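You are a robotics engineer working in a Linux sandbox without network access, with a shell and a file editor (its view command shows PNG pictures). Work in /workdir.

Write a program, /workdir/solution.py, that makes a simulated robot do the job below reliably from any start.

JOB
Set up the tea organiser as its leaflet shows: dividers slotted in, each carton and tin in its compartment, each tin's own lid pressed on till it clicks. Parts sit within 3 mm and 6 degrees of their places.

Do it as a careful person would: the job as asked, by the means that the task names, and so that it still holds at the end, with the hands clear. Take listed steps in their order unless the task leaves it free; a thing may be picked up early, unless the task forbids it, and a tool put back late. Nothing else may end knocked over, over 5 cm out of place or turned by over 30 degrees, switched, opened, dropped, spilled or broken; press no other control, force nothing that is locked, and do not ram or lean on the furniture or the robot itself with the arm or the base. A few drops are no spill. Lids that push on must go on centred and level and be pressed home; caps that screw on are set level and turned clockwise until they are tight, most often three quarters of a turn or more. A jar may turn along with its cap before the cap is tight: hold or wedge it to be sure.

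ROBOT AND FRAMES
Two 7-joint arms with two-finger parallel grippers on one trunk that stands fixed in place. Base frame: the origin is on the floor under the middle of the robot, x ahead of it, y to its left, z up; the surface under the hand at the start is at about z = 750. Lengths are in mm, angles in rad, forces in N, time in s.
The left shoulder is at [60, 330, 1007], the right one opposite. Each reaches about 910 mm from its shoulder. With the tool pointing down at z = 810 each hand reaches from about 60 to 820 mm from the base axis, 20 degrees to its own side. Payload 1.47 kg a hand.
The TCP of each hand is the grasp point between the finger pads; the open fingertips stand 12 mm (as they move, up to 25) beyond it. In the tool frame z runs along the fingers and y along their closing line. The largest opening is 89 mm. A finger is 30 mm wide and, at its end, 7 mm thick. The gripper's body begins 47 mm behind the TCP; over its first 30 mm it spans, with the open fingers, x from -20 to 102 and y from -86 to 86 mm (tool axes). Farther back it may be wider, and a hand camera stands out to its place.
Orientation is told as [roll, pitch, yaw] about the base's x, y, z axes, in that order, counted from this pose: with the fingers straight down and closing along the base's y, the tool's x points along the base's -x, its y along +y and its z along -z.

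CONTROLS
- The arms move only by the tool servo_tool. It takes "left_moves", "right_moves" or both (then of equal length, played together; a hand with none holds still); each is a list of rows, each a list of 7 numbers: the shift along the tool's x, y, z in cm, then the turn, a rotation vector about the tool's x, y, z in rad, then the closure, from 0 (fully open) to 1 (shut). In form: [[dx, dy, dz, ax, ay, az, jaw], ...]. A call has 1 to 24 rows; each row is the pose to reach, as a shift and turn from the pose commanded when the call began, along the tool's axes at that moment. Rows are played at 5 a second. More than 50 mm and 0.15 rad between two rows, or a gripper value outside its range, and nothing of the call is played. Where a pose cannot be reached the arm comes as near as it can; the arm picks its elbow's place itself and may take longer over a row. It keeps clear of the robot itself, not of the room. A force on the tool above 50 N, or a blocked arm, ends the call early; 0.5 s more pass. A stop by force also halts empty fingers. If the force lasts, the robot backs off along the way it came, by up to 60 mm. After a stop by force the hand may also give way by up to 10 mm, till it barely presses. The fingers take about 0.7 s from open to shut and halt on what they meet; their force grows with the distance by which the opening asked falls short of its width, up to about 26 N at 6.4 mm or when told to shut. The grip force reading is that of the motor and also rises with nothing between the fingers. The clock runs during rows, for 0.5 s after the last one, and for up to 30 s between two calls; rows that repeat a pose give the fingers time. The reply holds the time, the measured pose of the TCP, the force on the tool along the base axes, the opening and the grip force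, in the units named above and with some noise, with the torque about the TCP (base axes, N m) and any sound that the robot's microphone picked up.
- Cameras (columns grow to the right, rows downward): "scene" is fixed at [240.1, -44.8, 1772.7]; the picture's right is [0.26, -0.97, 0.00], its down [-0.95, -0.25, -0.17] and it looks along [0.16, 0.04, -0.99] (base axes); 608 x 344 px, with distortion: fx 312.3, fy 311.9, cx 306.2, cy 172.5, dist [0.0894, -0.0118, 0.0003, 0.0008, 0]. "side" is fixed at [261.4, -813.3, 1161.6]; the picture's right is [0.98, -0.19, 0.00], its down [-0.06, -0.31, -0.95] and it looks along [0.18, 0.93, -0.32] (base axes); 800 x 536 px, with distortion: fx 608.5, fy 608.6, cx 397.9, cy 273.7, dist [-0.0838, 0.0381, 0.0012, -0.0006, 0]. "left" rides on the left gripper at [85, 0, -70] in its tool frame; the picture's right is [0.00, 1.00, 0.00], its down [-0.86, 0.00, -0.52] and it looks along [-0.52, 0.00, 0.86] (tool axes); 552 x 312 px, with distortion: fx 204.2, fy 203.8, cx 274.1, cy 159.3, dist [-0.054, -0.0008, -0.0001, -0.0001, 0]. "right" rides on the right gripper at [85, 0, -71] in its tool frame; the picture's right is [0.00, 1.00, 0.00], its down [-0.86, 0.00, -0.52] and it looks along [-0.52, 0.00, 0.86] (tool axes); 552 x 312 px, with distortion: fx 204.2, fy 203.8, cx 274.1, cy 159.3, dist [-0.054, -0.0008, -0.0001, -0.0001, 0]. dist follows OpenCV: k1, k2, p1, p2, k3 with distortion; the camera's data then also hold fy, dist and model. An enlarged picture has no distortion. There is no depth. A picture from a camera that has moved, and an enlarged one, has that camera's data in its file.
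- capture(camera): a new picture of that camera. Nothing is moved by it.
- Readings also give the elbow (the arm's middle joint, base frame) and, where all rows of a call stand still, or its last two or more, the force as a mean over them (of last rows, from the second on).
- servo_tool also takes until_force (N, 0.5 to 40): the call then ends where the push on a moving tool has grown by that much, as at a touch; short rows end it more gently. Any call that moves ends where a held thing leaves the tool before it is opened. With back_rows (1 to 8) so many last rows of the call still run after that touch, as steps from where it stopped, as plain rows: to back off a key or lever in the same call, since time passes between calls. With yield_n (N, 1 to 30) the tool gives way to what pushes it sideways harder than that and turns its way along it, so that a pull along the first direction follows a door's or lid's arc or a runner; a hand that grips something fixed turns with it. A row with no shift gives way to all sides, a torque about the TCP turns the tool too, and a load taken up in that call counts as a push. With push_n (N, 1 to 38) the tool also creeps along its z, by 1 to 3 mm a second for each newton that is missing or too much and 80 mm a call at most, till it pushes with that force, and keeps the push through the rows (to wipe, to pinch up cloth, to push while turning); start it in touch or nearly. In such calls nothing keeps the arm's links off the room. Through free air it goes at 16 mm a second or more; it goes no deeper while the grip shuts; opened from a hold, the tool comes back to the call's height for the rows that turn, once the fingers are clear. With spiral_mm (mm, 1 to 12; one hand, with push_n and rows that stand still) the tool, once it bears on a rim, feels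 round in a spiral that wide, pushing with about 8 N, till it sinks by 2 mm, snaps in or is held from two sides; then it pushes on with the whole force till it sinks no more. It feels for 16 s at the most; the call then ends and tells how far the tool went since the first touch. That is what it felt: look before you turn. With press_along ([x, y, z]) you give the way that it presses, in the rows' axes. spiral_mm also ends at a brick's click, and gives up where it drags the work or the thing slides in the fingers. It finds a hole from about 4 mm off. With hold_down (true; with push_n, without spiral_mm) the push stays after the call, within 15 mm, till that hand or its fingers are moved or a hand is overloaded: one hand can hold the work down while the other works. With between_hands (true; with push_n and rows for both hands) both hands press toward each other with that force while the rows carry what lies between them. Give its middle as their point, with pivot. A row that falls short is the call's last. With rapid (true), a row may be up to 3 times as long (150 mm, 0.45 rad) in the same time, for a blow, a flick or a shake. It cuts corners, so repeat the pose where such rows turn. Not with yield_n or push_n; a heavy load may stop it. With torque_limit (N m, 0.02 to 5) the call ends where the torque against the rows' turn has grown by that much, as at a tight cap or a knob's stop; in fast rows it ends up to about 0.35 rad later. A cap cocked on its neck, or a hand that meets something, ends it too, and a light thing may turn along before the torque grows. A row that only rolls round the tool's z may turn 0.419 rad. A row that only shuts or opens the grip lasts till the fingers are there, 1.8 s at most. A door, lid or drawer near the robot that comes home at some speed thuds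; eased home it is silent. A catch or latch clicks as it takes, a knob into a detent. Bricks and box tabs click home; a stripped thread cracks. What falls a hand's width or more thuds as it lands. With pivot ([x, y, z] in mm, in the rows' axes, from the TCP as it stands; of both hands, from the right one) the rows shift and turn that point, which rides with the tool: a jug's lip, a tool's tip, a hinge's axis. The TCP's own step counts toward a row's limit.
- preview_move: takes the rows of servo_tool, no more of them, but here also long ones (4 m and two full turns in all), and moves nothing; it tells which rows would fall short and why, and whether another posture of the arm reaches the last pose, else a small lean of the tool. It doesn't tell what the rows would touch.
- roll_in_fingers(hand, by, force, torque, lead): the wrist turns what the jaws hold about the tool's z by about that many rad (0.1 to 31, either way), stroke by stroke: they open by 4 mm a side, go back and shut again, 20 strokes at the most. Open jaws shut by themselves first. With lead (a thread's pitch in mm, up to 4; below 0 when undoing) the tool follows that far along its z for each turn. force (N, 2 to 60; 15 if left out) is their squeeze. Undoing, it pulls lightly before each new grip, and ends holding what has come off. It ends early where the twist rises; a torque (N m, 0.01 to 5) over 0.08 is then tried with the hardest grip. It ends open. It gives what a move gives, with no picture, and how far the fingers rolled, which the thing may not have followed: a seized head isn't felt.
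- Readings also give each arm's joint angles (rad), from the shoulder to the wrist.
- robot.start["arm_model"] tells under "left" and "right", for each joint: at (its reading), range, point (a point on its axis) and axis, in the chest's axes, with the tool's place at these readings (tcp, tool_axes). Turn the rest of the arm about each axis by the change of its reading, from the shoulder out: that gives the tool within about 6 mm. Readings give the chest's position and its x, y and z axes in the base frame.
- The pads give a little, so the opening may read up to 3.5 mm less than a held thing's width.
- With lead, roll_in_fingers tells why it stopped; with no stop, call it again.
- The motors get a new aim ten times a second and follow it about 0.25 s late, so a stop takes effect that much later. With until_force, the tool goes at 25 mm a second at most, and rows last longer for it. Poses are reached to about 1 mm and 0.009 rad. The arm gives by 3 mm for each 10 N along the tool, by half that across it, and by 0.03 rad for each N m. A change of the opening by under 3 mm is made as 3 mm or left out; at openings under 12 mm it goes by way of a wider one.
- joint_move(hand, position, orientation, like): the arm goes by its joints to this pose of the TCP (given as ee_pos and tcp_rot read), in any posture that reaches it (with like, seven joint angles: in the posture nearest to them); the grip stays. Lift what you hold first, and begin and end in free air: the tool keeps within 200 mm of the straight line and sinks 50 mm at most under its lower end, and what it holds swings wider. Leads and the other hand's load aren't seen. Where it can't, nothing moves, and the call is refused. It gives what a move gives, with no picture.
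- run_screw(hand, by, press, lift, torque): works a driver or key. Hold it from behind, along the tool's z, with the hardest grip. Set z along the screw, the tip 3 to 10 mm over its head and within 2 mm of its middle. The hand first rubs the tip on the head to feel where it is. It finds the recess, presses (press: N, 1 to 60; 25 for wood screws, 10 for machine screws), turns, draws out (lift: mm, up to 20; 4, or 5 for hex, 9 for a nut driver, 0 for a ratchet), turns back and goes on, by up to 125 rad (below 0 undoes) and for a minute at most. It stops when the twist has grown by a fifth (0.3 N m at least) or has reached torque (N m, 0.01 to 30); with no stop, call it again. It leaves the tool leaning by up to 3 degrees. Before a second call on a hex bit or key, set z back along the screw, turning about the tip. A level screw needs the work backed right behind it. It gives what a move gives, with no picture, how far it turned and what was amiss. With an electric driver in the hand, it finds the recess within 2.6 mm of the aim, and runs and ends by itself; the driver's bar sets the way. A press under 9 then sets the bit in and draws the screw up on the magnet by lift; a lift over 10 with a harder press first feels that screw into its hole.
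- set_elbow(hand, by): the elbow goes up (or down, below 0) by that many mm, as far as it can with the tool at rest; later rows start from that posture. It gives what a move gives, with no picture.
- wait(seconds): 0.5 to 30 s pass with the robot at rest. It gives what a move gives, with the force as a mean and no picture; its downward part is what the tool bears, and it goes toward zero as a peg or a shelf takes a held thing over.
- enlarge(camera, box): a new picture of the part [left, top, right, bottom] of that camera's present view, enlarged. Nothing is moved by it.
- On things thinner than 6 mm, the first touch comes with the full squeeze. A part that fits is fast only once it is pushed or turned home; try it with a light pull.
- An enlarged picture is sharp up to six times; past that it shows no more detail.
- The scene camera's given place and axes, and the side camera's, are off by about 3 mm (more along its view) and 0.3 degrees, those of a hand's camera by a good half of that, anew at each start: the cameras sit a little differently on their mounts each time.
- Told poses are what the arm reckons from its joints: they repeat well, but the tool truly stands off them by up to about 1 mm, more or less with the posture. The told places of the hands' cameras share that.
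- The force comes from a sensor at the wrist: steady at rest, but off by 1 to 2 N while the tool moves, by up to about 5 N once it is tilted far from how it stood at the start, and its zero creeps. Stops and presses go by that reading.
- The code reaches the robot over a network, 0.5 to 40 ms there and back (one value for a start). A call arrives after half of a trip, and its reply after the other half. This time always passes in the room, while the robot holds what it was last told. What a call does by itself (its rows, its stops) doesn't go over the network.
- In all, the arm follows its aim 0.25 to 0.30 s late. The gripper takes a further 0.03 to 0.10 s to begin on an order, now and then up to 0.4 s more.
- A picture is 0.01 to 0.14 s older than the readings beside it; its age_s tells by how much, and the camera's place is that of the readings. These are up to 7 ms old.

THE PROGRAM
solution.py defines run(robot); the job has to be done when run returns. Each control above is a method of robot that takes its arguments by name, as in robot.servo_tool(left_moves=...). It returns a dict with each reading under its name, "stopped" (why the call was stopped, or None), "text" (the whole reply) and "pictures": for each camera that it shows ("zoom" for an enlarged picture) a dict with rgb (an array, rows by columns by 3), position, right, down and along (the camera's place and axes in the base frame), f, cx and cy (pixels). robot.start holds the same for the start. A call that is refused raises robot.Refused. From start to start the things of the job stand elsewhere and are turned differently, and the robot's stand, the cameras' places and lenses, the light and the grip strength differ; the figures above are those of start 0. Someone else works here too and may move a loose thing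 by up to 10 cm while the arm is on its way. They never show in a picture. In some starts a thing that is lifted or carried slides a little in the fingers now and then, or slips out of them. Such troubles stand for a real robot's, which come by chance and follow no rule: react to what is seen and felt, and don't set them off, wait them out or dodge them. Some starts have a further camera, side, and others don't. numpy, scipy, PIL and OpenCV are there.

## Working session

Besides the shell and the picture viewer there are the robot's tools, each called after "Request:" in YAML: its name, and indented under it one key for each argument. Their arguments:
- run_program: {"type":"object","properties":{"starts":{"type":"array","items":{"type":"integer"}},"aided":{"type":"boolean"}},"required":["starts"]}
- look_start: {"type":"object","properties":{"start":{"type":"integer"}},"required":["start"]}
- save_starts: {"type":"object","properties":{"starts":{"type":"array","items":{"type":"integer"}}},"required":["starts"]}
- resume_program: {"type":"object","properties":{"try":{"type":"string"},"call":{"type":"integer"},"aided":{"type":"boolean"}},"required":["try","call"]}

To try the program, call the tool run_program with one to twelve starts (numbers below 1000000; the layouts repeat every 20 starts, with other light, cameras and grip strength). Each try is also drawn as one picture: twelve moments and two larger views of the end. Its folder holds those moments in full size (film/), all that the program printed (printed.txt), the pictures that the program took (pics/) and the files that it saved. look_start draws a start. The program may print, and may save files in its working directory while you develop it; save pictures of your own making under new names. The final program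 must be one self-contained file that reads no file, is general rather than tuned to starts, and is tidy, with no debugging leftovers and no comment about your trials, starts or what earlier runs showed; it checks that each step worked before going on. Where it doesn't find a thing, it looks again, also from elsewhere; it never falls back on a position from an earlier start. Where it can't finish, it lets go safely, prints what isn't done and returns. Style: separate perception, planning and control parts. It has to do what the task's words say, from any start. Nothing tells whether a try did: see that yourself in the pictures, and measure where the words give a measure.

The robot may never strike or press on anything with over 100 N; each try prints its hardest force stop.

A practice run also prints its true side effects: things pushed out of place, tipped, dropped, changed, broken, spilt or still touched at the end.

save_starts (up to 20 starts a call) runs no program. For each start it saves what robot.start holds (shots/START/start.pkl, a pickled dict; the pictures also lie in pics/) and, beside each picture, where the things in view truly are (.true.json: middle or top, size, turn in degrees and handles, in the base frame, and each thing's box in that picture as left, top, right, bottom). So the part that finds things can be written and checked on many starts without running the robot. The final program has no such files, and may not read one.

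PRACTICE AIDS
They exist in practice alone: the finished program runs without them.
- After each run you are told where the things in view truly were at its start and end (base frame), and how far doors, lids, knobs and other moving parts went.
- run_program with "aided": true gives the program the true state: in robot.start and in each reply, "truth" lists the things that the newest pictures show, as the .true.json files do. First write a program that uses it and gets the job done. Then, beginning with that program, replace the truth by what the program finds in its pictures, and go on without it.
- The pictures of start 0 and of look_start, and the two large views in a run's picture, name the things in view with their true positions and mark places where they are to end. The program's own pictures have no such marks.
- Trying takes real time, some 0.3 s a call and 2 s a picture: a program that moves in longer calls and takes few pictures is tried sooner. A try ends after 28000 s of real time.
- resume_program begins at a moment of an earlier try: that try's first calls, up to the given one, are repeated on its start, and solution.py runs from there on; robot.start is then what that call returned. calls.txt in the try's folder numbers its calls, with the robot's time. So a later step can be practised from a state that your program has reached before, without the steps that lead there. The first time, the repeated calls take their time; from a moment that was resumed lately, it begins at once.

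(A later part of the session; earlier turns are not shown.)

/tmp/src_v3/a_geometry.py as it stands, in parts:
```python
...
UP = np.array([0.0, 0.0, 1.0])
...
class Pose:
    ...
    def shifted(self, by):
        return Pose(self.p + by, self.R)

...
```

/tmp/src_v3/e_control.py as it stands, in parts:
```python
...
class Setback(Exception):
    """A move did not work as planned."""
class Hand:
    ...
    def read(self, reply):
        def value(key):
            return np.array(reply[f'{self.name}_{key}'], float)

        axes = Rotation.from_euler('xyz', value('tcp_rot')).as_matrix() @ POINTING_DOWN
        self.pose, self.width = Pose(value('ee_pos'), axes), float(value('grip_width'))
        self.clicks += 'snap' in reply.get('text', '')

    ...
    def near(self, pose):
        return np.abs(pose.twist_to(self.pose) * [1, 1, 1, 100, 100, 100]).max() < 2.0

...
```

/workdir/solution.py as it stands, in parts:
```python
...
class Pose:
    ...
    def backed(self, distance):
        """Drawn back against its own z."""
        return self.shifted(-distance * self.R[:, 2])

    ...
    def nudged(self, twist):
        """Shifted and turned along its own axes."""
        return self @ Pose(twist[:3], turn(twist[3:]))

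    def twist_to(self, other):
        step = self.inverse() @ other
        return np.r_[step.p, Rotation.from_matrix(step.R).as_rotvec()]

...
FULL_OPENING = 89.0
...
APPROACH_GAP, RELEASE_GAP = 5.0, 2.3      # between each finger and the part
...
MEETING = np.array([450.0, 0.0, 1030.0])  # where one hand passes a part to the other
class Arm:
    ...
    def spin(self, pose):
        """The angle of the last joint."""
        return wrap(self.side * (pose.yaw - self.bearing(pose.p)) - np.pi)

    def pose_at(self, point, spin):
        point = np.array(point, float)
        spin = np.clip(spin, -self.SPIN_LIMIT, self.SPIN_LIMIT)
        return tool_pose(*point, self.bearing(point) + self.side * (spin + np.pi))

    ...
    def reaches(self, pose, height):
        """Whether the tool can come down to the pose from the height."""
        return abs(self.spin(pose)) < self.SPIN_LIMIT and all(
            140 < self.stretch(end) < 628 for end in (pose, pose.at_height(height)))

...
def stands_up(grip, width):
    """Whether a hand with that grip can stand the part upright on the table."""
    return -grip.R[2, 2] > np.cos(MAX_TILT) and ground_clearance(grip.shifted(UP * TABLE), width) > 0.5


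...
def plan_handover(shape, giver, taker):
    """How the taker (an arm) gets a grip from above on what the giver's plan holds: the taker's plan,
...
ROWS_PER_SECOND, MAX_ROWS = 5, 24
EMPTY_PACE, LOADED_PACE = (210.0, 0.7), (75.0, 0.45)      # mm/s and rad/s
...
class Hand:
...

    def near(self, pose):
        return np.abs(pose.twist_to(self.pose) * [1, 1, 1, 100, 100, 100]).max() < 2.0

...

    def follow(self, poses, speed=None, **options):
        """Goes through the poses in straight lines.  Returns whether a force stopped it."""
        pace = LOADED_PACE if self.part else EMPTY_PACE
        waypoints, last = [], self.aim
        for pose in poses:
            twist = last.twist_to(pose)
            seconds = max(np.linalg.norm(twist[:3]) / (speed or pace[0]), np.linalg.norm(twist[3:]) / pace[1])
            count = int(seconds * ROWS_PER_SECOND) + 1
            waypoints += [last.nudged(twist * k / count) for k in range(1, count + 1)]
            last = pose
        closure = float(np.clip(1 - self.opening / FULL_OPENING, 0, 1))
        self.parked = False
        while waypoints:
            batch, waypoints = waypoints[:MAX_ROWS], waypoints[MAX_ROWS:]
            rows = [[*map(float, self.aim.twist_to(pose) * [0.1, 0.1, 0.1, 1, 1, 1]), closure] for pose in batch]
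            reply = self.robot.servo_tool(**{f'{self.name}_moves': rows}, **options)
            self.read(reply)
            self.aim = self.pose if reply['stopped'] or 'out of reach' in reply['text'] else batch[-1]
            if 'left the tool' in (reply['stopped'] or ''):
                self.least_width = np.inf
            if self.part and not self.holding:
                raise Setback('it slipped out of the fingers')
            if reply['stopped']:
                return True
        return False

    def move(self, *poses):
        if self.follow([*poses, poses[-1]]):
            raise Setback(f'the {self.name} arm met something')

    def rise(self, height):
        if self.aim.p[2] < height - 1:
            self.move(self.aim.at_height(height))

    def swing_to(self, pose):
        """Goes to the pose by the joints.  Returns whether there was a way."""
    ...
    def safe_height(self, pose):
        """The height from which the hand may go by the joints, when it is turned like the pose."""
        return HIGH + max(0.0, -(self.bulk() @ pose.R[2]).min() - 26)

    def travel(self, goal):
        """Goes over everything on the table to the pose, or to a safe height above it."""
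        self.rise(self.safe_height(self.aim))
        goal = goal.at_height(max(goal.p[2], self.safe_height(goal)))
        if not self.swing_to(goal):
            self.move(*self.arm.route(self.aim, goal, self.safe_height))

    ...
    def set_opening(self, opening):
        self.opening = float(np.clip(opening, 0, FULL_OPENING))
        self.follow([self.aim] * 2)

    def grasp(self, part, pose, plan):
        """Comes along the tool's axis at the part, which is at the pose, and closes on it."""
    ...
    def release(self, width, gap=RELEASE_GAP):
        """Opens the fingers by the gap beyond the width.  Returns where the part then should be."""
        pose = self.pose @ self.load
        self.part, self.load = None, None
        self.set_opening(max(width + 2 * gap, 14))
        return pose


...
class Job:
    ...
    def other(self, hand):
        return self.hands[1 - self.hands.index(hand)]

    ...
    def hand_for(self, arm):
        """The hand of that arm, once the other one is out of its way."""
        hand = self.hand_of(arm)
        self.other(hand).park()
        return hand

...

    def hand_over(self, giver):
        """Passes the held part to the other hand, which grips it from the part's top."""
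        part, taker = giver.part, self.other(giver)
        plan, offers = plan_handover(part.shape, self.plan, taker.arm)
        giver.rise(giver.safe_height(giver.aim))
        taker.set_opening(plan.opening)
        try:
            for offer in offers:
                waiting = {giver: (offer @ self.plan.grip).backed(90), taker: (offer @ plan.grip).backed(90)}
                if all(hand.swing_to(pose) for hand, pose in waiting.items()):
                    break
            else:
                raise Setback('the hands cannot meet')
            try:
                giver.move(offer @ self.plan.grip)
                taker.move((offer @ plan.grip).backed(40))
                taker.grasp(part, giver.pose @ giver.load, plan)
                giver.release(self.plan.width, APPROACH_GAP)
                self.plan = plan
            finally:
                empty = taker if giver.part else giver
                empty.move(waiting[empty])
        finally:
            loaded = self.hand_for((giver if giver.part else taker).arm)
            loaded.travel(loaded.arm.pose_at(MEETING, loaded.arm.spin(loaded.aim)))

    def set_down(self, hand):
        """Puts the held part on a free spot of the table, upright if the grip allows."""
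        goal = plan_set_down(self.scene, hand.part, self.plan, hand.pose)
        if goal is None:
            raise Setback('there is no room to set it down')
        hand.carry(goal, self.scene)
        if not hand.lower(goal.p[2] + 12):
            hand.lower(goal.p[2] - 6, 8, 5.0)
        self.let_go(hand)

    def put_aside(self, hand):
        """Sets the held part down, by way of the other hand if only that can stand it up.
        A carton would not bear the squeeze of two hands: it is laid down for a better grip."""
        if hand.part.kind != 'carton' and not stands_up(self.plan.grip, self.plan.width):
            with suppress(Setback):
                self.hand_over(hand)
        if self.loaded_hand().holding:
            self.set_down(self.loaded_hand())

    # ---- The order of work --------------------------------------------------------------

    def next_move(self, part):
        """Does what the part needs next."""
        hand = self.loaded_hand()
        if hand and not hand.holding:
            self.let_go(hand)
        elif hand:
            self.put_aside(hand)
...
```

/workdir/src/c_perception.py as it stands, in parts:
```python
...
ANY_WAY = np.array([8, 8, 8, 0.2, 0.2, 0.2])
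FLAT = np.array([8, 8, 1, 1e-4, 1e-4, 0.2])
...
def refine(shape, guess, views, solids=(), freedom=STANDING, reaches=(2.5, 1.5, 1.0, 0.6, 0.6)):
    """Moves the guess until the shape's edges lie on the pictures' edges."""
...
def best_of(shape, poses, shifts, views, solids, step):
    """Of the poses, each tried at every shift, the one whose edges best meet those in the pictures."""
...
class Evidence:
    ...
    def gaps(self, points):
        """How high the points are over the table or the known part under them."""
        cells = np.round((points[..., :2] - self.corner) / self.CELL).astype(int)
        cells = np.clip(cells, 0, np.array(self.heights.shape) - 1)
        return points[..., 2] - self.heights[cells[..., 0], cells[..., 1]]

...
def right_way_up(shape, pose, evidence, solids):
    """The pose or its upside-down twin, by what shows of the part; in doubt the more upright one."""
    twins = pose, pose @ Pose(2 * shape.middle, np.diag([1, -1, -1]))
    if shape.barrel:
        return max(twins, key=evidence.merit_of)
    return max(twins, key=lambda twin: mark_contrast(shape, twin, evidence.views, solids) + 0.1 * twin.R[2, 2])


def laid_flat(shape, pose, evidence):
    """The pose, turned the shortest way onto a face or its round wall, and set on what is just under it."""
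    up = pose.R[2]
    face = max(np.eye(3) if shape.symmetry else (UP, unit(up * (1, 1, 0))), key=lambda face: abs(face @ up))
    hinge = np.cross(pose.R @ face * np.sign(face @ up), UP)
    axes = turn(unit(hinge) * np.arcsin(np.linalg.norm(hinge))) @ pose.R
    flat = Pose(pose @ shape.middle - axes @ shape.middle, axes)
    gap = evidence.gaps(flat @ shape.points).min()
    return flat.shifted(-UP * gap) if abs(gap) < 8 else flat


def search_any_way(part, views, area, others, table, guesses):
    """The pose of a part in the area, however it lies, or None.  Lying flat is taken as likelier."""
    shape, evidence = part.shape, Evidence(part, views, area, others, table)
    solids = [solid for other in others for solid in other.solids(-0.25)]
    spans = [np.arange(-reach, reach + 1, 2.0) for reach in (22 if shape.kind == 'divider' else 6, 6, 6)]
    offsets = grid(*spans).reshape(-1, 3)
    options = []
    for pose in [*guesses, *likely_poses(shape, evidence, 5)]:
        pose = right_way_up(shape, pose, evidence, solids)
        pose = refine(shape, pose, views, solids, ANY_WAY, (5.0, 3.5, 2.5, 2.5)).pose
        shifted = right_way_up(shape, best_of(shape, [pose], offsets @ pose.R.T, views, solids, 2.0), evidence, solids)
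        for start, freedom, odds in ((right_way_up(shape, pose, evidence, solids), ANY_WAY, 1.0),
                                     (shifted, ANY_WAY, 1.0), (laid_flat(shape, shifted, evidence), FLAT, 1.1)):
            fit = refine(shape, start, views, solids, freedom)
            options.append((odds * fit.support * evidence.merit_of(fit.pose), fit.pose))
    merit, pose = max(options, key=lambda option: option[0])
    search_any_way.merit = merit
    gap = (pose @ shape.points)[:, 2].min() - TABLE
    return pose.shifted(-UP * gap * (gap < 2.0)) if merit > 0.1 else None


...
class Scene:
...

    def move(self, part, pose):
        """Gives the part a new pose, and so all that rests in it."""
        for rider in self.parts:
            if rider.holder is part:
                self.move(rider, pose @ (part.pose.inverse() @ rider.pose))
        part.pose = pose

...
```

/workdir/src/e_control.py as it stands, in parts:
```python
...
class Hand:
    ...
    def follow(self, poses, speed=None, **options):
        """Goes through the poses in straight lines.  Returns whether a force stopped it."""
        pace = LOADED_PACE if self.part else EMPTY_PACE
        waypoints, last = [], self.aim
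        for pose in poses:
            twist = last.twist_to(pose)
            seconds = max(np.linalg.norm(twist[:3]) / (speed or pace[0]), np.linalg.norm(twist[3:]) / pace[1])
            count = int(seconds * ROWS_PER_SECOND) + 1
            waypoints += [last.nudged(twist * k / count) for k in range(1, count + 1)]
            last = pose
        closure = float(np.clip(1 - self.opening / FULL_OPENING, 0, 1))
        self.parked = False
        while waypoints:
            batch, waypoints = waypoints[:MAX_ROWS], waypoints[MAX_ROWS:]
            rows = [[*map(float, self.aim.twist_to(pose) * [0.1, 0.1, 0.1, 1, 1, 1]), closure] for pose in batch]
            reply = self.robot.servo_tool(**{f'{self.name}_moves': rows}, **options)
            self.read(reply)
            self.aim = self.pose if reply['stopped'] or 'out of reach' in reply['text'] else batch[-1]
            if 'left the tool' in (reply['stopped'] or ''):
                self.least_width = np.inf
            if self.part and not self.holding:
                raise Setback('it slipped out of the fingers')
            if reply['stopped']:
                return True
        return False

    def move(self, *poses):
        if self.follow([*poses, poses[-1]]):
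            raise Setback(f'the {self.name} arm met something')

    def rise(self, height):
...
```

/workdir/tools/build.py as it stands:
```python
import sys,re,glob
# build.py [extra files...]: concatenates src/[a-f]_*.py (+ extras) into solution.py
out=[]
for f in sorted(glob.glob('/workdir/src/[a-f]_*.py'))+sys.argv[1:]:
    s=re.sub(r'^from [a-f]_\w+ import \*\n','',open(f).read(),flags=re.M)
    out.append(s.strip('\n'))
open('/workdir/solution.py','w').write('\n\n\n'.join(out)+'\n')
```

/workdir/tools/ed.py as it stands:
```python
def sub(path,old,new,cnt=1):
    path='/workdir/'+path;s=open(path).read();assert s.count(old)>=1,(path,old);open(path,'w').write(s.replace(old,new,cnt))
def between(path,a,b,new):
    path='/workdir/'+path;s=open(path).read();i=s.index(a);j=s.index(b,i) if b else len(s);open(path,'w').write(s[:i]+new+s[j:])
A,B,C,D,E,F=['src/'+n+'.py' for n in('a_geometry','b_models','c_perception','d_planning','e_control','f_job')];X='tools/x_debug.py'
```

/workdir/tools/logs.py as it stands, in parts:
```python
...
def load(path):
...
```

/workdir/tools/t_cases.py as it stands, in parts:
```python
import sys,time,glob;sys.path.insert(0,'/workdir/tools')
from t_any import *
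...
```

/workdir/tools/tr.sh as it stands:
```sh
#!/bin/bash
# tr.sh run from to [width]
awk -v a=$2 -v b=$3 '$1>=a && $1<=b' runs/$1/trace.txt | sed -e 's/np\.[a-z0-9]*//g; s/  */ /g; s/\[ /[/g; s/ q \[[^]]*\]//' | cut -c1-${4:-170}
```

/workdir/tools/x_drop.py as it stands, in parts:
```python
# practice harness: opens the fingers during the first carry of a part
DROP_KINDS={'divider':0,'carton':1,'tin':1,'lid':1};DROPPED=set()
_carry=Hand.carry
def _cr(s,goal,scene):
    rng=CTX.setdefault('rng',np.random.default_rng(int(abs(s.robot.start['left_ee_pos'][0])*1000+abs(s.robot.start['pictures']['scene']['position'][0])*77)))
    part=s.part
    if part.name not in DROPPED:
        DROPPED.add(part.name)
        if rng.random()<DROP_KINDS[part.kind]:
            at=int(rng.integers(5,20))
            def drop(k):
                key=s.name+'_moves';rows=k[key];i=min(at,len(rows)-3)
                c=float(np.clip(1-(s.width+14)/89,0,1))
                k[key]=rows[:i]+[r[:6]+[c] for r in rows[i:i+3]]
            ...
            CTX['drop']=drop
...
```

```bash
cd /workdir && cat > /tmp/e4.py <<'E'
import sys;sys.path.insert(0,'/workdir/tools')
from ed import *
between(C,'        shifted = right_way_up','            options.append((odds','''        for start, freedom, odds in ((pose, ANY_WAY, 1.0), (laid_flat(shape, pose, evidence), FLAT, 1.1)):
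            start = best_of(shape, [start], offsets @ start.R.T, views, solids, 2.0)
            fit = refine(shape, right_way_up(shape, start, evidence, solids), views, solids, freedom)
''')
sub(C,'''    gap = evidence.gaps(flat @ shape.points).min()
    return flat.shifted(-UP * gap) if abs(gap) < 8 else flat''','''    gap = evidence.gaps(flat @ shape.points).min()
    return flat.shifted(-UP * gap * (abs(gap) < 8))''')
between(E,'''            reply = self.robot.servo_tool(''','''    def move(self''','''            reply = self.robot.servo_tool(**{f'{self.name}_moves': rows}, **options)
            self.read(reply)
            short = 'out of reach' in reply['text']
            self.aim = self.pose if short or reply['stopped'] else batch[-1]
            if 'left the tool' in (reply['stopped'] or ''):
                self.least_width = np.inf
            if self.part and not self.holding:
                raise Setback('it slipped out of the fingers')
            if reply['stopped']:
                return True
            if short and waypoints and not self.near(batch[-1]):
                raise Setback(f'the {self.name} arm does not reach that far')
        return False

''')
E
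python3 /tmp/e4.py; grep -h -c " OUT" runs/02[2346]*/trace.txt | tr '\n' ' '; grep -h " OUT" runs/02[2346]*/trace.txt | sed -e 's/np\.[a-z0-9]*//g; s/  */ /g' | cut -c1-110 | head -12; (timeout 570 python3 tools/t_cases.py -a > /tmp/all.txt); grep -E "XX|=True|of" /tmp/all.txt
```

```text
0 0 0 0 0 0 0 0 0 0 0 0 0 1 25 0 12 391 t734 s r 24 [179.2, 110.6, 948.4] [0.003, -0.302, -0.653] w 88.8 F [0.0, 0.0, 0.0] [-0.01, 0.01, 0.0] q [-
413 t754 s l 2 [202.2, -120.9, 949.2] [0.037, -0.608, 0.902] w 88.9 F [-0.6, -0.2, 0.4] [0.01, -0.08, -0.03] q
415 t756 s l 3 {'until_force': 4.0} [202.4, -120.4, 936.8] [0.037, -0.608, 0.902] w 61.9 F [-0.5, -0.3, 0.4] [
416 t757 s l 4 [202.3, -120.4, 936.9] [0.037, -0.608, 0.902] w 61.9 F [-0.5, -0.2, 0.4] [0.01, -0.06, -0.02] q
417 t758 s l 4 [202.3, -120.4, 936.9] [0.037, -0.608, 0.902] w 61.9 F [-0.4, -0.1, 0.4] [0.01, -0.06, -0.02] q
418 t758 s l 4 [202.3, -120.4, 936.9] [0.037, -0.608, 0.902] w 61.9 F [-0.5, -0.1, 0.3] [0.01, -0.07, -0.02] q
419 t759 s l 4 [202.3, -120.4, 936.9] [0.037, -0.608, 0.902] w 61.9 F [-0.5, -0.2, 0.4] [0.01, -0.07, -0.02] q
420 t760 s l 4 [202.3, -120.4, 936.9] [0.037, -0.608, 0.902] w 61.9 F [-0.5, -0.1, 0.3] [0.01, -0.07, -0.03] q
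421 t760 s l 4 [202.3, -120.4, 936.9] [0.037, -0.608, 0.902] w 61.9 F [-0.6, -0.4, 0.5] [0.02, -0.08, -0.02] q
422 t761 s l 4 [202.3, -120.4, 936.9] [0.037, -0.608, 0.902] w 61.9 F [-0.5, -0.4, 0.4] [0.03, -0.07, -0.01] q
423 t762 s l 4 [202.3, -120.4, 936.9] [0.037, -0.608, 0.902] w 61.9 F [-0.6, -0.2, 0.4] [0.02, -0.09, -0.03] q
424 t763 s l 4 [202.3, -120.4, 936.9] [0.037, -0.608, 0.902] w 61.9 F [-0.6, -0.2, 0.5] [0.0, -0.07, -0.03] q 
106 of 106
```

```bash
cd /workdir && cat > /tmp/e5.py <<'E'
import sys;sys.path.insert(0,'/workdir/tools')
from ed import *
between(E,'''    def follow(self''','''    def move(self''','''    def follow(self, poses, speed=None, **options):
        """Goes through the poses in straight lines, as far as it reaches.  Returns whether a force stopped it."""
        pace = LOADED_PACE if self.part else EMPTY_PACE
        waypoints, last = [], self.aim
        for pose in poses:
            twist = last.twist_to(pose)
            seconds = max(np.linalg.norm(twist[:3]) / (speed or pace[0]), np.linalg.norm(twist[3:]) / pace[1])
            count = int(seconds * ROWS_PER_SECOND) + 1
            waypoints += [last.nudged(twist * k / count) for k in range(1, count + 1)]
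            last = pose
        closure = float(np.clip(1 - self.opening / FULL_OPENING, 0, 1))
        self.parked = False
        while waypoints:
            batch, waypoints = waypoints[:MAX_ROWS], waypoints[MAX_ROWS:]
            rows = [[*map(float, self.aim.twist_to(pose) * [0.1, 0.1, 0.1, 1, 1, 1]), closure] for pose in batch]
            try:
                reply = self.robot.servo_tool(**{f'{self.name}_moves': rows}, **options)
            except self.robot.Refused as refusal:
                raise Setback(f'the {self.name} arm refused a move') from refusal
            self.read(reply)
            short = reply['stopped'] or 'out of reach' in reply['text']
            self.aim = self.pose if short else batch[-1]
            if 'left the tool' in (reply['stopped'] or ''):
                self.least_width = np.inf
            self.check_load()
            if short:
                return bool(reply['stopped'])
        return False

''')
sub(E,'''        if self.part and not self.holding:
            raise Setback('it slipped out of the fingers')
        return True''','''        self.check_load()
        return True''')
sub(E,'''    def near(self''','''    def check_load(self):
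        if self.part and not self.holding:
            raise Setback('it slipped out of the fingers')

    def near(self''')
between(F,'    def hand_over','    def set_down','''    def hand_over(self, giver, taker):
        """Passes the held part to the other hand, which grips it from the part's top."""
        plan, offers = plan_handover(giver.part.shape, self.plan, taker.arm)
        giver.rise(giver.safe_height(giver.aim))
        taker.set_opening(plan.opening)
        for offer in offers:
            waiting = {giver: (offer @ self.plan.grip).backed(90), taker: (offer @ plan.grip).backed(90)}
            if all(hand.swing_to(pose) for hand, pose in waiting.items()):
                break
        else:
            raise Setback('the hands cannot meet')
        try:
            giver.move(offer @ self.plan.grip)
            taker.move((offer @ plan.grip).backed(40))
            taker.grasp(giver.part, giver.pose @ giver.load, plan)
            giver.release(self.plan.width, APPROACH_GAP)
            self.plan = plan
        finally:
            empty = taker if giver.part else giver
            empty.move(waiting[empty])

''')
between(F,'    def put_aside','    # ---- The order of work','''    def put_aside(self, hand):
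        """Sets the held part down, by way of the other hand if only that can stand it up.
        A carton would not bear the squeeze of two hands: it is laid down for a better grip."""
        if hand.part.kind != 'carton' and not stands_up(self.plan.grip, self.plan.width):
            with suppress(Setback):
                self.hand_over(hand, self.other(hand))
            hand = self.hand_for(self.plan.arm)
            hand.travel(hand.arm.pose_at(MEETING, hand.arm.spin(hand.aim)))
        self.set_down(hand)

''')
E
python3 /tmp/e5.py; sed -i "s/DROP_KINDS={[^}]*}/DROP_KINDS={'divider':0,'carton':0,'tin':1,'lid':1}/" tools/x_drop.py && python3 tools/build.py tools/x_debug.py tools/x_drop.py && python3 -c "import ast;ast.parse(open('solution.py').read())"; cat > tools/rs.sh <<'E'
#!/bin/bash
# rs.sh run [from]: recovery story
awk -v a=${2:-0} '$1>=a' /workdir/runs/$1/trace.txt | grep -E "REFIND|FAILED|hand_over|crack" | sed -e 's/np\.[a-z0-9]*//g; s/  */ /g; s/ t0 / /; s/MOVE FAILED//; s/(.*|/(/; s/ True in None [0-9]*s//' | grep -v "slipped out" | cut -c1-${3:-125}
E
chmod +x tools/rs.sh
```

```text
(no output)
```

Request:
run_program:
  starts: [0,1,4,5]
  aided: true

```text
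start 0: the program ran to its end; ended at 1306 s after 690 calls; force stops 0; side effects: none; picture: runs/027_start0/film.png
truly, at the start (base frame, mm): tea organiser middle [472.0, -23.0, 771.0], turned -98.0 degrees; long divider middle [348.0, -39.0, 772.0], turned -89.0 degrees; short divider middle [278.0, -40.0, 772.0], turned -89.0 degrees; short divider middle [313.0, -39.0, 772.0], turned -89.0 degrees; red tea tin middle [396.0, -194.0, 783.0], turned -86.0 degrees; green tea tin middle [315.0, -190.0, 783.0], turned -168.0 degrees; blue tea tin middle [541.0, -197.0, 783.0], turned -113.0 degrees; sugar carton middle [502.0, 164.0, 794.0], turned -9.0 degrees; stirrer carton middle [625.0, 188.0, 806.0], turned 51.0 degrees; sweetener carton middle [382.0, 199.0, 784.0], turned 140.0 degrees; red tin lid middle [647.0, 96.0, 755.0], turned 58.0 degrees; green tin lid middle [636.0, -85.0, 755.0], turned -6.0 degrees; blue tin lid middle [650.0, -4.0, 755.0], turned 99.0 degrees; large paper cup middle [343.0, 340.0, 796.0], turned -43.0 degrees; medium paper cup middle [503.0, 315.0, 789.0], turned -70.0 degrees; small paper cup middle [610.0, 290.0, 780.0], turned 98.0 degrees
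truly, at the end (base frame, mm): tea organiser middle [471.0, -22.0, 771.0], turned -98.0 degrees; long divider middle [471.0, -22.0, 774.0], turned -98.0 degrees; short divider middle [467.0, -54.0, 774.0], turned 172.0 degrees; short divider middle [476.0, 10.0, 774.0], turned -8.0 degrees; red tea tin middle [448.0, 47.0, 789.0], turned -99.0 degrees; green tea tin middle [439.0, -18.0, 789.0], turned -99.0 degrees; blue tea tin middle [430.0, -83.0, 789.0], turned -98.0 degrees; sugar carton middle [513.0, 37.0, 800.0], turned -8.0 degrees; stirrer carton middle [503.0, -27.0, 812.0], turned -9.0 degrees; sweetener carton middle [494.0, -91.0, 790.0], turned 82.0 degrees; red tin lid middle [448.0, 47.0, 819.0], turned 78.0 degrees; green tin lid middle [439.0, -18.0, 819.0], turned -60.0 degrees; blue tin lid middle [430.0, -83.0, 819.0], turned 147.0 degrees; small paper cup middle [338.0, 460.0, 780.0], turned -43.0 degrees; large paper cup middle [343.0, 340.0, 796.0], turned -43.0 degrees; medium paper cup middle [463.0, 410.0, 789.0], turned -43.0 degrees
truly, parts that move: pizza box right front ear turns from 90 (shut) to 0 (open) degrees: -0 at the start, -0 to -0 on the way, -0 at the end
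136 t215 MOVE FAILED right short divider it does not go in
255 t414 MOVE FAILED green tin it slipped out of the fingers
323 t561 MOVE FAILED red tin it slipped out of the fingers
365 t650 MOVE FAILED red tin it slipped out of the fingers
381 t683 MOVE FAILED red tin the fingers did not close on it
397 t721 MOVE FAILED red tin the fingers did not close on it
471 t0 MOVE FAILED blue tin it is not where it was seen
493 t925 MOVE FAILED blue tin it slipped out of the fingers
calls 687 setbacks 12 real 766

start 1: the program ran to its end; ended at 920 s after 487 calls; force stops 0; side effects: tea tin red on the floor; picture: runs/027_start1/film.png
truly, at the start (base frame, mm): tea organiser middle [541.0, -5.0, 771.0], turned -91.0 degrees; long divider middle [421.0, -1.0, 772.0], turned -95.0 degrees; short divider middle [351.0, 5.0, 772.0], turned -95.0 degrees; short divider middle [386.0, 2.0, 772.0], turned -95.0 degrees; red tea tin middle [464.0, -177.0, 783.0], turned -50.0 degrees; green tea tin middle [375.0, -176.0, 783.0], turned 131.0 degrees; blue tea tin middle [567.0, -198.0, 783.0], turned -113.0 degrees; sugar carton middle [521.0, 168.0, 794.0], turned 111.0 degrees; stirrer carton middle [714.0, 187.0, 806.0], turned 94.0 degrees; sweetener carton middle [427.0, 225.0, 784.0], turned -127.0 degrees; red tin lid middle [694.0, -50.0, 755.0], turned -104.0 degrees; green tin lid middle [666.0, -161.0, 755.0], turned -109.0 degrees; blue tin lid middle [685.0, 46.0, 755.0], turned -8.0 degrees; large paper cup middle [393.0, 340.0, 796.0], turned -43.0 degrees; medium paper cup middle [553.0, 315.0, 789.0], turned -70.0 degrees; medium paper cup middle [513.0, 410.0, 789.0], turned -43.0 degrees
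truly, at the end (base frame, mm): tea organiser middle [541.0, -6.0, 771.0], turned -91.0 degrees; long divider middle [541.0, -5.0, 774.0], turned -91.0 degrees; short divider middle [541.0, -38.0, 774.0], turned 179.0 degrees; short divider middle [542.0, 27.0, 774.0], turned 179.0 degrees; red tea tin middle [426.0, -562.0, 26.0], turned 22.0 degrees; green tea tin middle [510.0, -5.0, 789.0], turned -89.0 degrees; blue tea tin middle [569.0, -199.0, 783.0], turned -111.0 degrees; sugar carton middle [575.0, 58.0, 800.0], turned 89.0 degrees; stirrer carton middle [574.0, -7.0, 812.0], turned -1.0 degrees; sweetener carton middle [572.0, -71.0, 790.0], turned 179.0 degrees; red tin lid middle [694.0, -50.0, 755.0], turned -104.0 degrees; green tin lid middle [666.0, -161.0, 755.0], turned -109.0 degrees; blue tin lid middle [685.0, 46.0, 755.0], turned -8.0 degrees; small paper cup middle [388.0, 460.0, 780.0], turned -43.0 degrees; large paper cup middle [393.0, 340.0, 796.0], turned -43.0 degrees; large paper cup middle [393.0, 595.0, 783.0], turned 47.0 degrees
Stopped (red tin: the fingers cannot get at it). Not done: red tin, blue tin, green lid, red lid, blue lid.
184 t0 MOVE FAILED sugar carton it is not where it was seen
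258 t402 MOVE FAILED green tin it slipped out of the fingers
302 t507 MOVE FAILED green tin it slipped out of the fingers
321 t544 MOVE FAILED green tin it slipped out of the fingers
368 t621 MOVE FAILED red tin it slipped out of the fingers
406 t700 MOVE FAILED red tin it slipped out of the fingers
426 t0 MOVE FAILED red tin it is far from where it was
444 t0 MOVE FAILED red tin it is far from where it was
calls 487 setbacks 14 real 596

start 4: the program ran to its end; ended at 1218 s after 674 calls; force stops 0; side effects: none; picture: runs/027_start4/film.png
truly, at the start (base frame, mm): tea organiser middle [503.0, -50.0, 771.0], turned -90.0 degrees; long divider middle [367.0, -78.0, 772.0], turned -97.0 degrees; short divider middle [298.0, -69.0, 772.0], turned -97.0 degrees; short divider middle [332.0, -74.0, 772.0], turned -97.0 degrees; red tea tin middle [443.0, -235.0, 783.0], turned -85.0 degrees; green tea tin middle [367.0, -257.0, 783.0], turned 167.0 degrees; blue tea tin middle [558.0, -206.0, 783.0], turned -10.0 degrees; sugar carton middle [334.0, 86.0, 794.0], turned -142.0 degrees; stirrer carton middle [529.0, 141.0, 806.0], turned 87.0 degrees; sweetener carton middle [325.0, 179.0, 784.0], turned -127.0 degrees; red tin lid middle [609.0, 122.0, 755.0], turned 167.0 degrees; green tin lid middle [597.0, -296.0, 755.0], turned -38.0 degrees; blue tin lid middle [431.0, 149.0, 755.0], turned -167.0 degrees; divider stand middle [332.0, -74.0, 757.0], turned -97.0 degrees; large paper cup middle [343.0, 290.0, 796.0], turned -43.0 degrees; medium paper cup middle [503.0, 265.0, 789.0], turned -70.0 degrees
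truly, at the end (base frame, mm): tea organiser middle [504.0, -48.0, 771.0], turned -90.0 degrees; long divider middle [504.0, -48.0, 774.0], turned -90.0 degrees; short divider middle [504.0, -80.0, 774.0], turned -180.0 degrees; short divider middle [504.0, -15.0, 774.0], turned -180.0 degrees; red tea tin middle [473.0, 18.0, 789.0], turned -88.0 degrees; green tea tin middle [472.0, -49.0, 789.0], turned -92.0 degrees; blue tea tin middle [472.0, -113.0, 789.0], turned -89.0 degrees; sugar carton middle [536.0, 16.0, 800.0], turned -90.0 degrees; stirrer carton middle [536.0, -49.0, 812.0], turned 91.0 degrees; sweetener carton middle [537.0, -113.0, 790.0], turned 180.0 degrees; red tin lid middle [473.0, 18.0, 819.0], turned 52.0 degrees; green tin lid middle [472.0, -49.0, 819.0], turned 17.0 degrees; blue tin lid middle [472.0, -113.0, 819.0], turned 172.0 degrees; small paper cup middle [338.0, 410.0, 780.0], turned -43.0 degrees; large paper cup middle [343.0, 545.0, 783.0], turned 47.0 degrees; large paper cup middle [343.0, 290.0, 796.0], turned -43.0 degrees
solution.py:1942: UserWarning: Gimbal lock detected. Setting third angle to zero since it is not possible to uniquely determine all angles.
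  if all(hand.swing_to(pose) for hand, pose in waiting.items()):
250 t392 MOVE FAILED green tin it slipped out of the fingers
299 t477 MOVE FAILED red tin it slipped out of the fingers
349 t560 MOVE FAILED blue tin it slipped out of the fingers
419 t694 MOVE FAILED green lid it slipped out of the fingers
492 t858 MOVE FAILED red lid it slipped out of the fingers
596 t1101 MOVE FAILED blue lid it slipped out of the fingers
calls 667 setbacks 6 real 705

start 5: the program ran to its end; ended at 1200 s after 659 calls; force stops 0; side effects: none; picture: runs/027_start5/film.png
truly, at the start (base frame, mm): tea organiser middle [438.0, 8.0, 771.0], turned -83.0 degrees; long divider middle [320.0, -71.0, 772.0], turned -90.0 degrees; short divider middle [250.0, -72.0, 772.0], turned -90.0 degrees; short divider middle [285.0, -71.0, 772.0], turned -90.0 degrees; red tea tin middle [393.0, -162.0, 783.0], turned -34.0 degrees; green tea tin middle [261.0, -205.0, 783.0], turned -130.0 degrees; blue tea tin middle [494.0, -212.0, 783.0], turned -25.0 degrees; sugar carton middle [512.0, 201.0, 794.0], turned -80.0 degrees; stirrer carton middle [587.0, 105.0, 806.0], turned 39.0 degrees; sweetener carton middle [329.0, 211.0, 784.0], turned 38.0 degrees; red tin lid middle [611.0, -88.0, 755.0], turned -65.0 degrees; green tin lid middle [604.0, -210.0, 755.0], turned -14.0 degrees; blue tin lid middle [587.0, 6.0, 755.0], turned 2.0 degrees; medium paper cup middle [453.0, 315.0, 789.0], turned -70.0 degrees; small paper cup middle [560.0, 290.0, 780.0], turned 98.0 degrees; divider stand middle [285.0, -71.0, 757.0], turned -90.0 degrees
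truly, at the end (base frame, mm): tea organiser middle [439.0, 9.0, 771.0], turned -83.0 degrees; long divider middle [439.0, 9.0, 774.0], turned -83.0 degrees; short divider middle [442.0, -23.0, 774.0], turned -173.0 degrees; short divider middle [435.0, 42.0, 774.0], turned -173.0 degrees; red tea tin middle [399.0, 71.0, 789.0], turned -90.0 degrees; green tea tin middle [407.0, 4.0, 789.0], turned -80.0 degrees; blue tea tin middle [413.0, -58.0, 789.0], turned -82.0 degrees; sugar carton middle [464.0, 78.0, 800.0], turned -85.0 degrees; stirrer carton middle [471.0, 14.0, 812.0], turned 7.0 degrees; sweetener carton middle [478.0, -53.0, 790.0], turned 7.0 degrees; red tin lid middle [399.0, 71.0, 821.0], turned -149.0 degrees; green tin lid middle [407.0, 4.0, 819.0], turned -22.0 degrees; blue tin lid middle [413.0, -58.0, 819.0], turned 67.0 degrees; medium paper cup middle [413.0, 410.0, 789.0], turned -43.0 degrees; small paper cup middle [288.0, 460.0, 780.0], turned -43.0 degrees; large paper cup middle [293.0, 340.0, 796.0], turned -43.0 degrees
191 t0 MOVE FAILED stirrer carton it is not where it was seen
237 t371 MOVE FAILED green tin it slipped out of the fingers
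298 t495 MOVE FAILED red tin it slipped out of the fingers
361 t629 MOVE FAILED blue tin it slipped out of the fingers
410 t712 MOVE FAILED green lid it slipped out of the fingers
493 t872 MOVE FAILED red lid it slipped out of the fingers
587 t1052 MOVE FAILED blue lid it slipped out of the fingers
calls 659 setbacks 7 real 720
```

```bash
cd /workdir && grep -nE "press|snap|close|inspect" runs/027_start5/trace.txt | sed -e 's/np\.[a-z0-9]*//g; s/  */ /g' | cut -c1-60,150-260 | tail -14; awk '/press red lid/{print $1}' runs/027_start5/trace.txt
```

```text
114:83 t0 inspect -> None
201:143 t0 inspect -> None
331:225 t0 inspect -> None
642:402 t0 inspect -> None
729:460 t816 s r 14 {'until_force': 26} [407.3, 7.3, 849.1]  ] stopped in row 9 (right hand): the force on the tool changed by as much as was asked; the commanded pose now
730:460 t816 press right green lid(407.8 7.2 815.0|81.0 t0.0
870:554 t1000 s l 11 {'until_force': 3.0} [399.2, 70.9, 850.stopped in row 9 (left hand): the force on the tool changed by as much as was asked; the commanded pose now li 
872:555 t1002 press left red lid(399.4 70.2 815.0|-143.9 t0.
1013:649 t1184 s r 14 {'until_force': 26} [413.3, -57.7, 848 0. ] stopped in row 7 (right hand): the force on the tool changed by as much as was asked; the commanded pose 
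1014:649 t1184 press right blue lid(413.4 -57.5 815.0|-84.1 
1030:658 t0 inspect -> None
```

```bash
cd /workdir && tools/rs.sh 027_start1 250 140 | head -14; tools/tr.sh 027_start1 385 407 150 | grep -vE "misfit|look_|sight" | tail -22
```

```text
267 REFIND green tin(-141.9 t90.0) err [-1.1 0.8 -0. ] true [374.0, -154.0, 776.0] 128.0 90
288 REFIND green tin(96.6 t0.0) err [-0.7 0.6 0. ] true [363.0, -164.0, 783.0] -55.0 0
311 REFIND green tin(-111.2 t0.0) err [0.1 0.8 0. ] true [358.0, -182.0, 783.0] -65.0 0
330 REFIND green tin(-95.1 t0.0) err [-0.7 0.6 0. ] true [381.0, -173.0, 783.0] -66.0 0
377 REFIND red tin(-95.4 t90.0) err [-0.3 -0.5 0. ] true [473.0, -204.0, 776.0] -5.0 90
395 REFIND red tin(-30.0 t0.0) err [0.1 0.3 0. ] true [471.0, -200.0, 783.0] 13.0 0
415 REFIND red tin(0.8 t0.2) False in None 6s err [ 49.7 394.5 819. ] true [426.0, -562.0, 26.0] 22.0 90
426 REFIND red tin(166.5 t90.0) err [410.8 467.1 750. ] true [426.0, -562.0, 26.0] 22.0 90
426  red tin it is far from where it was
433 REFIND red tin(166.5 t90.0) False in None 5s err [410.8 467.1 750. ] true [426.0, -562.0, 26.0] 22.0 90
444 REFIND red tin(54.3 t83.3) err [408.6 535.2 753.6] true [426.0, -562.0, 26.0] 22.0 90
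444  red tin it is far from where it was
451 REFIND red tin(-178.0 t71.3) err [391.9 650.4 759.2] true [426.0, -562.0, 26.0] 22.0 90
451  red tin the fingers cannot get at it
395 t0 REFIND red tin(471.1 -199.7 750.0|-30.0 t0.0) True in None 6s err [0.1 0.3 0. ] true [471.0, -200.0, 783.0] 13.0 0
395 t0 plan_move red tin(471.1 -199.7 750.0|-30.0 t0.0) -> plan R w52 gap 5.0 grip(0.0 0.0 72.3|-127.5 t180.0) dir[0. 0. -1.]
396 t685 j r 0 [471.7, -199.8, 949.3] [-0.002, -0.003, -2.749] w 88.9 F [0.5, -0.3, 0.4] [0.06, 0.06, 0.02] 
397 t0 watch right red tin(471.8 -199.4 750.0|-30.1 t0.0) -> 
397 t0 read_label -> 0.22 True
397 t0 read_tin right red tin(471.8 -199.4 750.0|12.8 t0.0) -> None
397 t0 bring_home red tin(471.8 -199.4 750.0|12.8 t0.0) -> None
397 t0 plan_move red tin(471.8 -199.4 750.0|12.8 t0.0) -> plan R w52 gap 5.0 grip(0.0 0.0 72.3|-127.5 t180.0) dir[0. 0. -1.]
398 t687 j r 0 [472.4, -199.5, 949.2] [-0.004, -0.002, -2.0] w 88.9 F [0.4, -0.3, 0.4] [0.06, 0.07, 0.01] 
399 t0 watch right red tin(471.5 -199.1 750.0|12.7 t0.0) -> 
400 t688 s r 2 [472.4, -199.4, 949.3] [-0.004, -0.002, -2.002] w 61.9 F [0.3, -0.2, 0.5] [0.04, 0.04, 0.02] 
401 t693 s r 3 {'until_force': 4.0} [472.0, -199.0, 848.8] [-0.004, -0.002, -2.002] w 61.6 F [0.4, -0.5, 0.4] [0.08, 0.07, 0.02] 
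402 t0 watch right red tin(471.1 -200.2 750.0|12.7 t0.0) -> 
403 t694 s r 3 [471.1, -200.6, 849.5] [-0.004, -0.002, -2.002] w 61.6 F [0.4, -0.3, 0.5] [0.06, 0.06, 0.02] 
404 t696 s r 1 {'until_force': 4.0} [471.4, -200.5, 822.1] [-0.004, -0.002, -2.002] w 61.9 F [0.3, -0.8, 0.8] [0.11, 0.04, 0.02] 
405 t697 s r 2 [471.5, -200.4, 821.9] [-0.005, -0.002, -2.002] w 51.7 F [0.4, -0.2, 0.7] [0.05, 0.1, 0.02] 
405 t697 take right red tinNone -> None
406 t700 s r 24 [475.9, -167.7, 884.1] [-0.002, -0.004, -2.209] w 0.0 F [0.7, -0.1, 0.1] [0.03, 0.1, 0.02] stopped in row 10 (right hand): the held th
406 t700 put right SETBACK it slipped out of the fingers
406 t700 bring_home red tinNone SETBACK it slipped out of the fingers
406 t700 MOVE FAILED red tin it slipped out of the fingers
407 t701 s r 2 [476.2, -167.9, 884.3] [-0.002, -0.002, -2.209] w 56.2 F [0.4, -0.3, 0.6] [0.05, 0.05, 0.02] 
```

```bash
cd /workdir && tools/tr.sh 027_start5 540 557 215 | grep -vE "misfit|look_|sight org" | cut -c1-215; python3 - <<'E'
import pickle,re
T=pickle.load(open('runs/027_start5/texts.pkl','rb'))
for k in (551,552,553,554,555): print(k,re.findall(r'[Hh]eard[^\n]*',T[k]), 'snap' in T[k])
E
```

```text
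540 t0 locate_held -> fit(398.8 70.1 882.8|-143.4 t0.1) s1.00 n114
540 t0 LOAD red lid change [0.1 0.3 0.1 -0. 0. 0. ] err [-0.2 -1. 0.3] tilt 0 0.1
541 t0 sight red tin(399.7 70.4 756.0|-83.6 t0.0) -> True
542 t0 sight red tin(399.4 70.1 756.0|-83.7 t0.0) -> True
543 t982 s l 3 [399.3, 70.3, 908.0] [-0.002, -0.002, 2.604] w 54.7 F [-0.3, 0.3, 0.1] [-0.05, -0.03, 0.01] 
544 t0 sight red tin(399.6 70.2 756.0|-83.8 t0.0) -> True
545 t983 s l 3 [399.7, 70.9, 908.1] [-0.002, -0.002, 2.604] w 54.7 F [0.2, 0.4, 0.2] [-0.05, 0.04, 0.0] 
546 t0 sight red tin(399.4 70.2 756.0|-83.9 t0.0) -> True
547 t989 s l 24 {'until_force': 4.0} [399.6, 70.4, 861.7] [-0.002, -0.002, 2.604] w 54.7 F [-0.2, 0.4, 0.2] [-0.05, -0.01, 0.0] 
548 t990 s l 6 {'until_force': 4.0} [400.1, 70.4, 849.8] [-0.002, -0.002, 2.604] w 54.7 F [-0.2, 0.3, 0.1] [-0.04, -0.02, 0.01] 
549 t993 s l 15 {'until_force': 3.0} [400.5, 69.9, 840.2] [0.0, -0.002, 2.604] w 54.7 F [0.0, 0.4, 0.5] [-0.05, 0.0, 0.0] stopped in row 10 (left hand): the force on the tool changed by as much as was asked; the com
549 t993 put left -> None
550 t994 s l 2 [399.4, 70.6, 840.3] [-0.002, -0.002, 2.604] w 59.6 F [0.1, 0.4, 0.3] [-0.05, 0.02, 0.01] 
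551 t995 s l 2 [400.3, 70.8, 862.7] [-0.002, -0.002, 2.604] w 59.6 F [0.0, 0.3, 0.2] [-0.04, 0.01, 0.0] 
552 t996 s l 2 [400.3, 70.7, 862.7] [-0.002, -0.002, 2.604] w 0.0 F [0.1, 0.5, 0.2] [-0.07, 0.02, 0.0] 
553 t997 s l 2 [399.6, 71.0, 862.6] [-0.002, -0.002, 2.604] w 0.0 F [0.1, 0.3, 0.1] [-0.04, 0.03, 0.0] 
554 t1000 s l 11 {'until_force': 3.0} [399.2, 70.9, 850.0] [0.0, -0.002, 2.604] w 0.0 F [-0.2, 0.4, 0.9] [-0.03, -0.01, 0.0] stopped in row 9 (left hand): the force on the tool changed by as much as was asked; the c
555 t1002 s l 14 {'until_force': 26} [399.2, 70.4, 849.9] [-0.004, 0.004, 2.606] w 0.0 F [-1.4, 0.6, 3.6] [-0.01, 0.06, 0.0] stopped in row 8 (left hand): the force on the tool changed by as much as was asked; the c
555 t1002 press left red lid(399.4 70.2 815.0|-143.9 t0.0) -> None
556 t1003 s l 4 [398.8, 70.6, 948.4] [-0.004, 0.0, 2.604] w 0.0 F [0.1, 0.3, 0.3] [-0.04, 0.02, 0.0] 
557 t0 sight red lid(401.0 69.3 815.0|-144.1 t0.0) -> True
557 t0 bring_home red lid(401.0 69.3 815.0|-144.1 t0.0) -> None
557 t0 plan_move red lid(401.0 69.3 815.0|-144.1 t0.0) -> plan L w55 gap 2.3 grip(0.0 0.0 24.7|-67.5 t180.0) dir[0. 0. -1.]
551 [] False
552 [] False
553 [] False
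554 ['heard: snap'] True
555 [] False
```

```bash
cd /workdir && python3 - <<'E'
import pickle,re,glob
from collections import Counter
C=Counter()
for f in glob.glob('runs/02[2-7]*/texts.pkl'):
    T=pickle.load(open(f,'rb'))
    for k,t in T.items():
        for h in re.findall(r'[Hh]eard[^\n]*',t): C[h[:100]]+=1
for h,n in C.most_common(20): print(n,h)
E
grep -n "Hand.steer\|def sight" -A0 src/*.py | head; tools/tr.sh 027_start0 128 137 200 | grep -v "sight org"
```

```text
30 heard: snap
8 heard: thud
3 heard: crack
1 heard: thud, thud
src/c_perception.py:645:    def sight(self, part, views):
--
src/f_job.py:203:    def sighted_seat_pose(self, hand):
128 t0 misfit [-1.03 -0.36 0.01 -2. 5.04 1.69]
129 t206 s r 3 [446.9, -51.8, 855.3] [-0.002, -0.005, 3.0] w 4.8 F [-0.2, 0.3, 0.0] [-0.05, -0.01, 0.0] 
129 t206 misfit [-0.24 -0.48 0. -2. 5.04 1.69]
130 t207 s r 2 {'until_force': 4.0} [447.0, -51.3, 838.1] [0.0, -0.005, 3.0] w 4.8 F [-0.2, -0.1, 0.3] [0.0, -0.02, 0.0] 
132 t0 locate_held -> fit(468.7 -54.3 795.2|-8.0 t0.3) s0.83 n36
132 t0 LOAD right short divider change [-0. -0. 0. 0. 0. -0.] err [1.8 0.7 3.2] tilt 3 0.3
133 t0 misfit [-0.15 -0.02 0.31 -0. 5.05 1.94]
134 t212 s r 24 {'until_force': 4.0} [446.3, -51.7, 810.8] [0.0, -0.002, 2.998] w 4.8 F [-0.7, -0.2, -1.5] [-0.03, -0.08, 0.0] stopped in row 22 (right hand): the force on the tool changed by as much 
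135 t213 s r 11 {'until_force': 4.0} [446.8, -51.0, 809.9] [0.0, 0.002, 2.999] w 4.8 F [0.0, 0.0, -0.8] [-0.04, -0.17, -0.01] stopped in row 4 (right hand): the force on the tool changed by as much as
136 t215 s r 10 {'until_force': 4.0} [447.2, -51.3, 809.5] [0.002, 0.0, 3.0] w 4.8 F [-0.1, -0.2, 0.1] [-0.03, -0.21, 0.03] stopped in row 4 (right hand): the force on the tool changed by as much as w
136 t215 put right SETBACK it does not go in
136 t215 bring_home right short dividerNone SETBACK it does not go in
136 t215 MOVE FAILED right short divider it does not go in
136 t215 plan_set_down right short dividerNone -> (354.9 101.0 793.1|-150.0 t180.0)
137 t220 s r 20 [354.3, 101.4, 855.0] [-0.001, 0.002, -2.618] w 4.8 F [0.0, 0.1, 0.0] [-0.03, 0.01, 0.0] 
```

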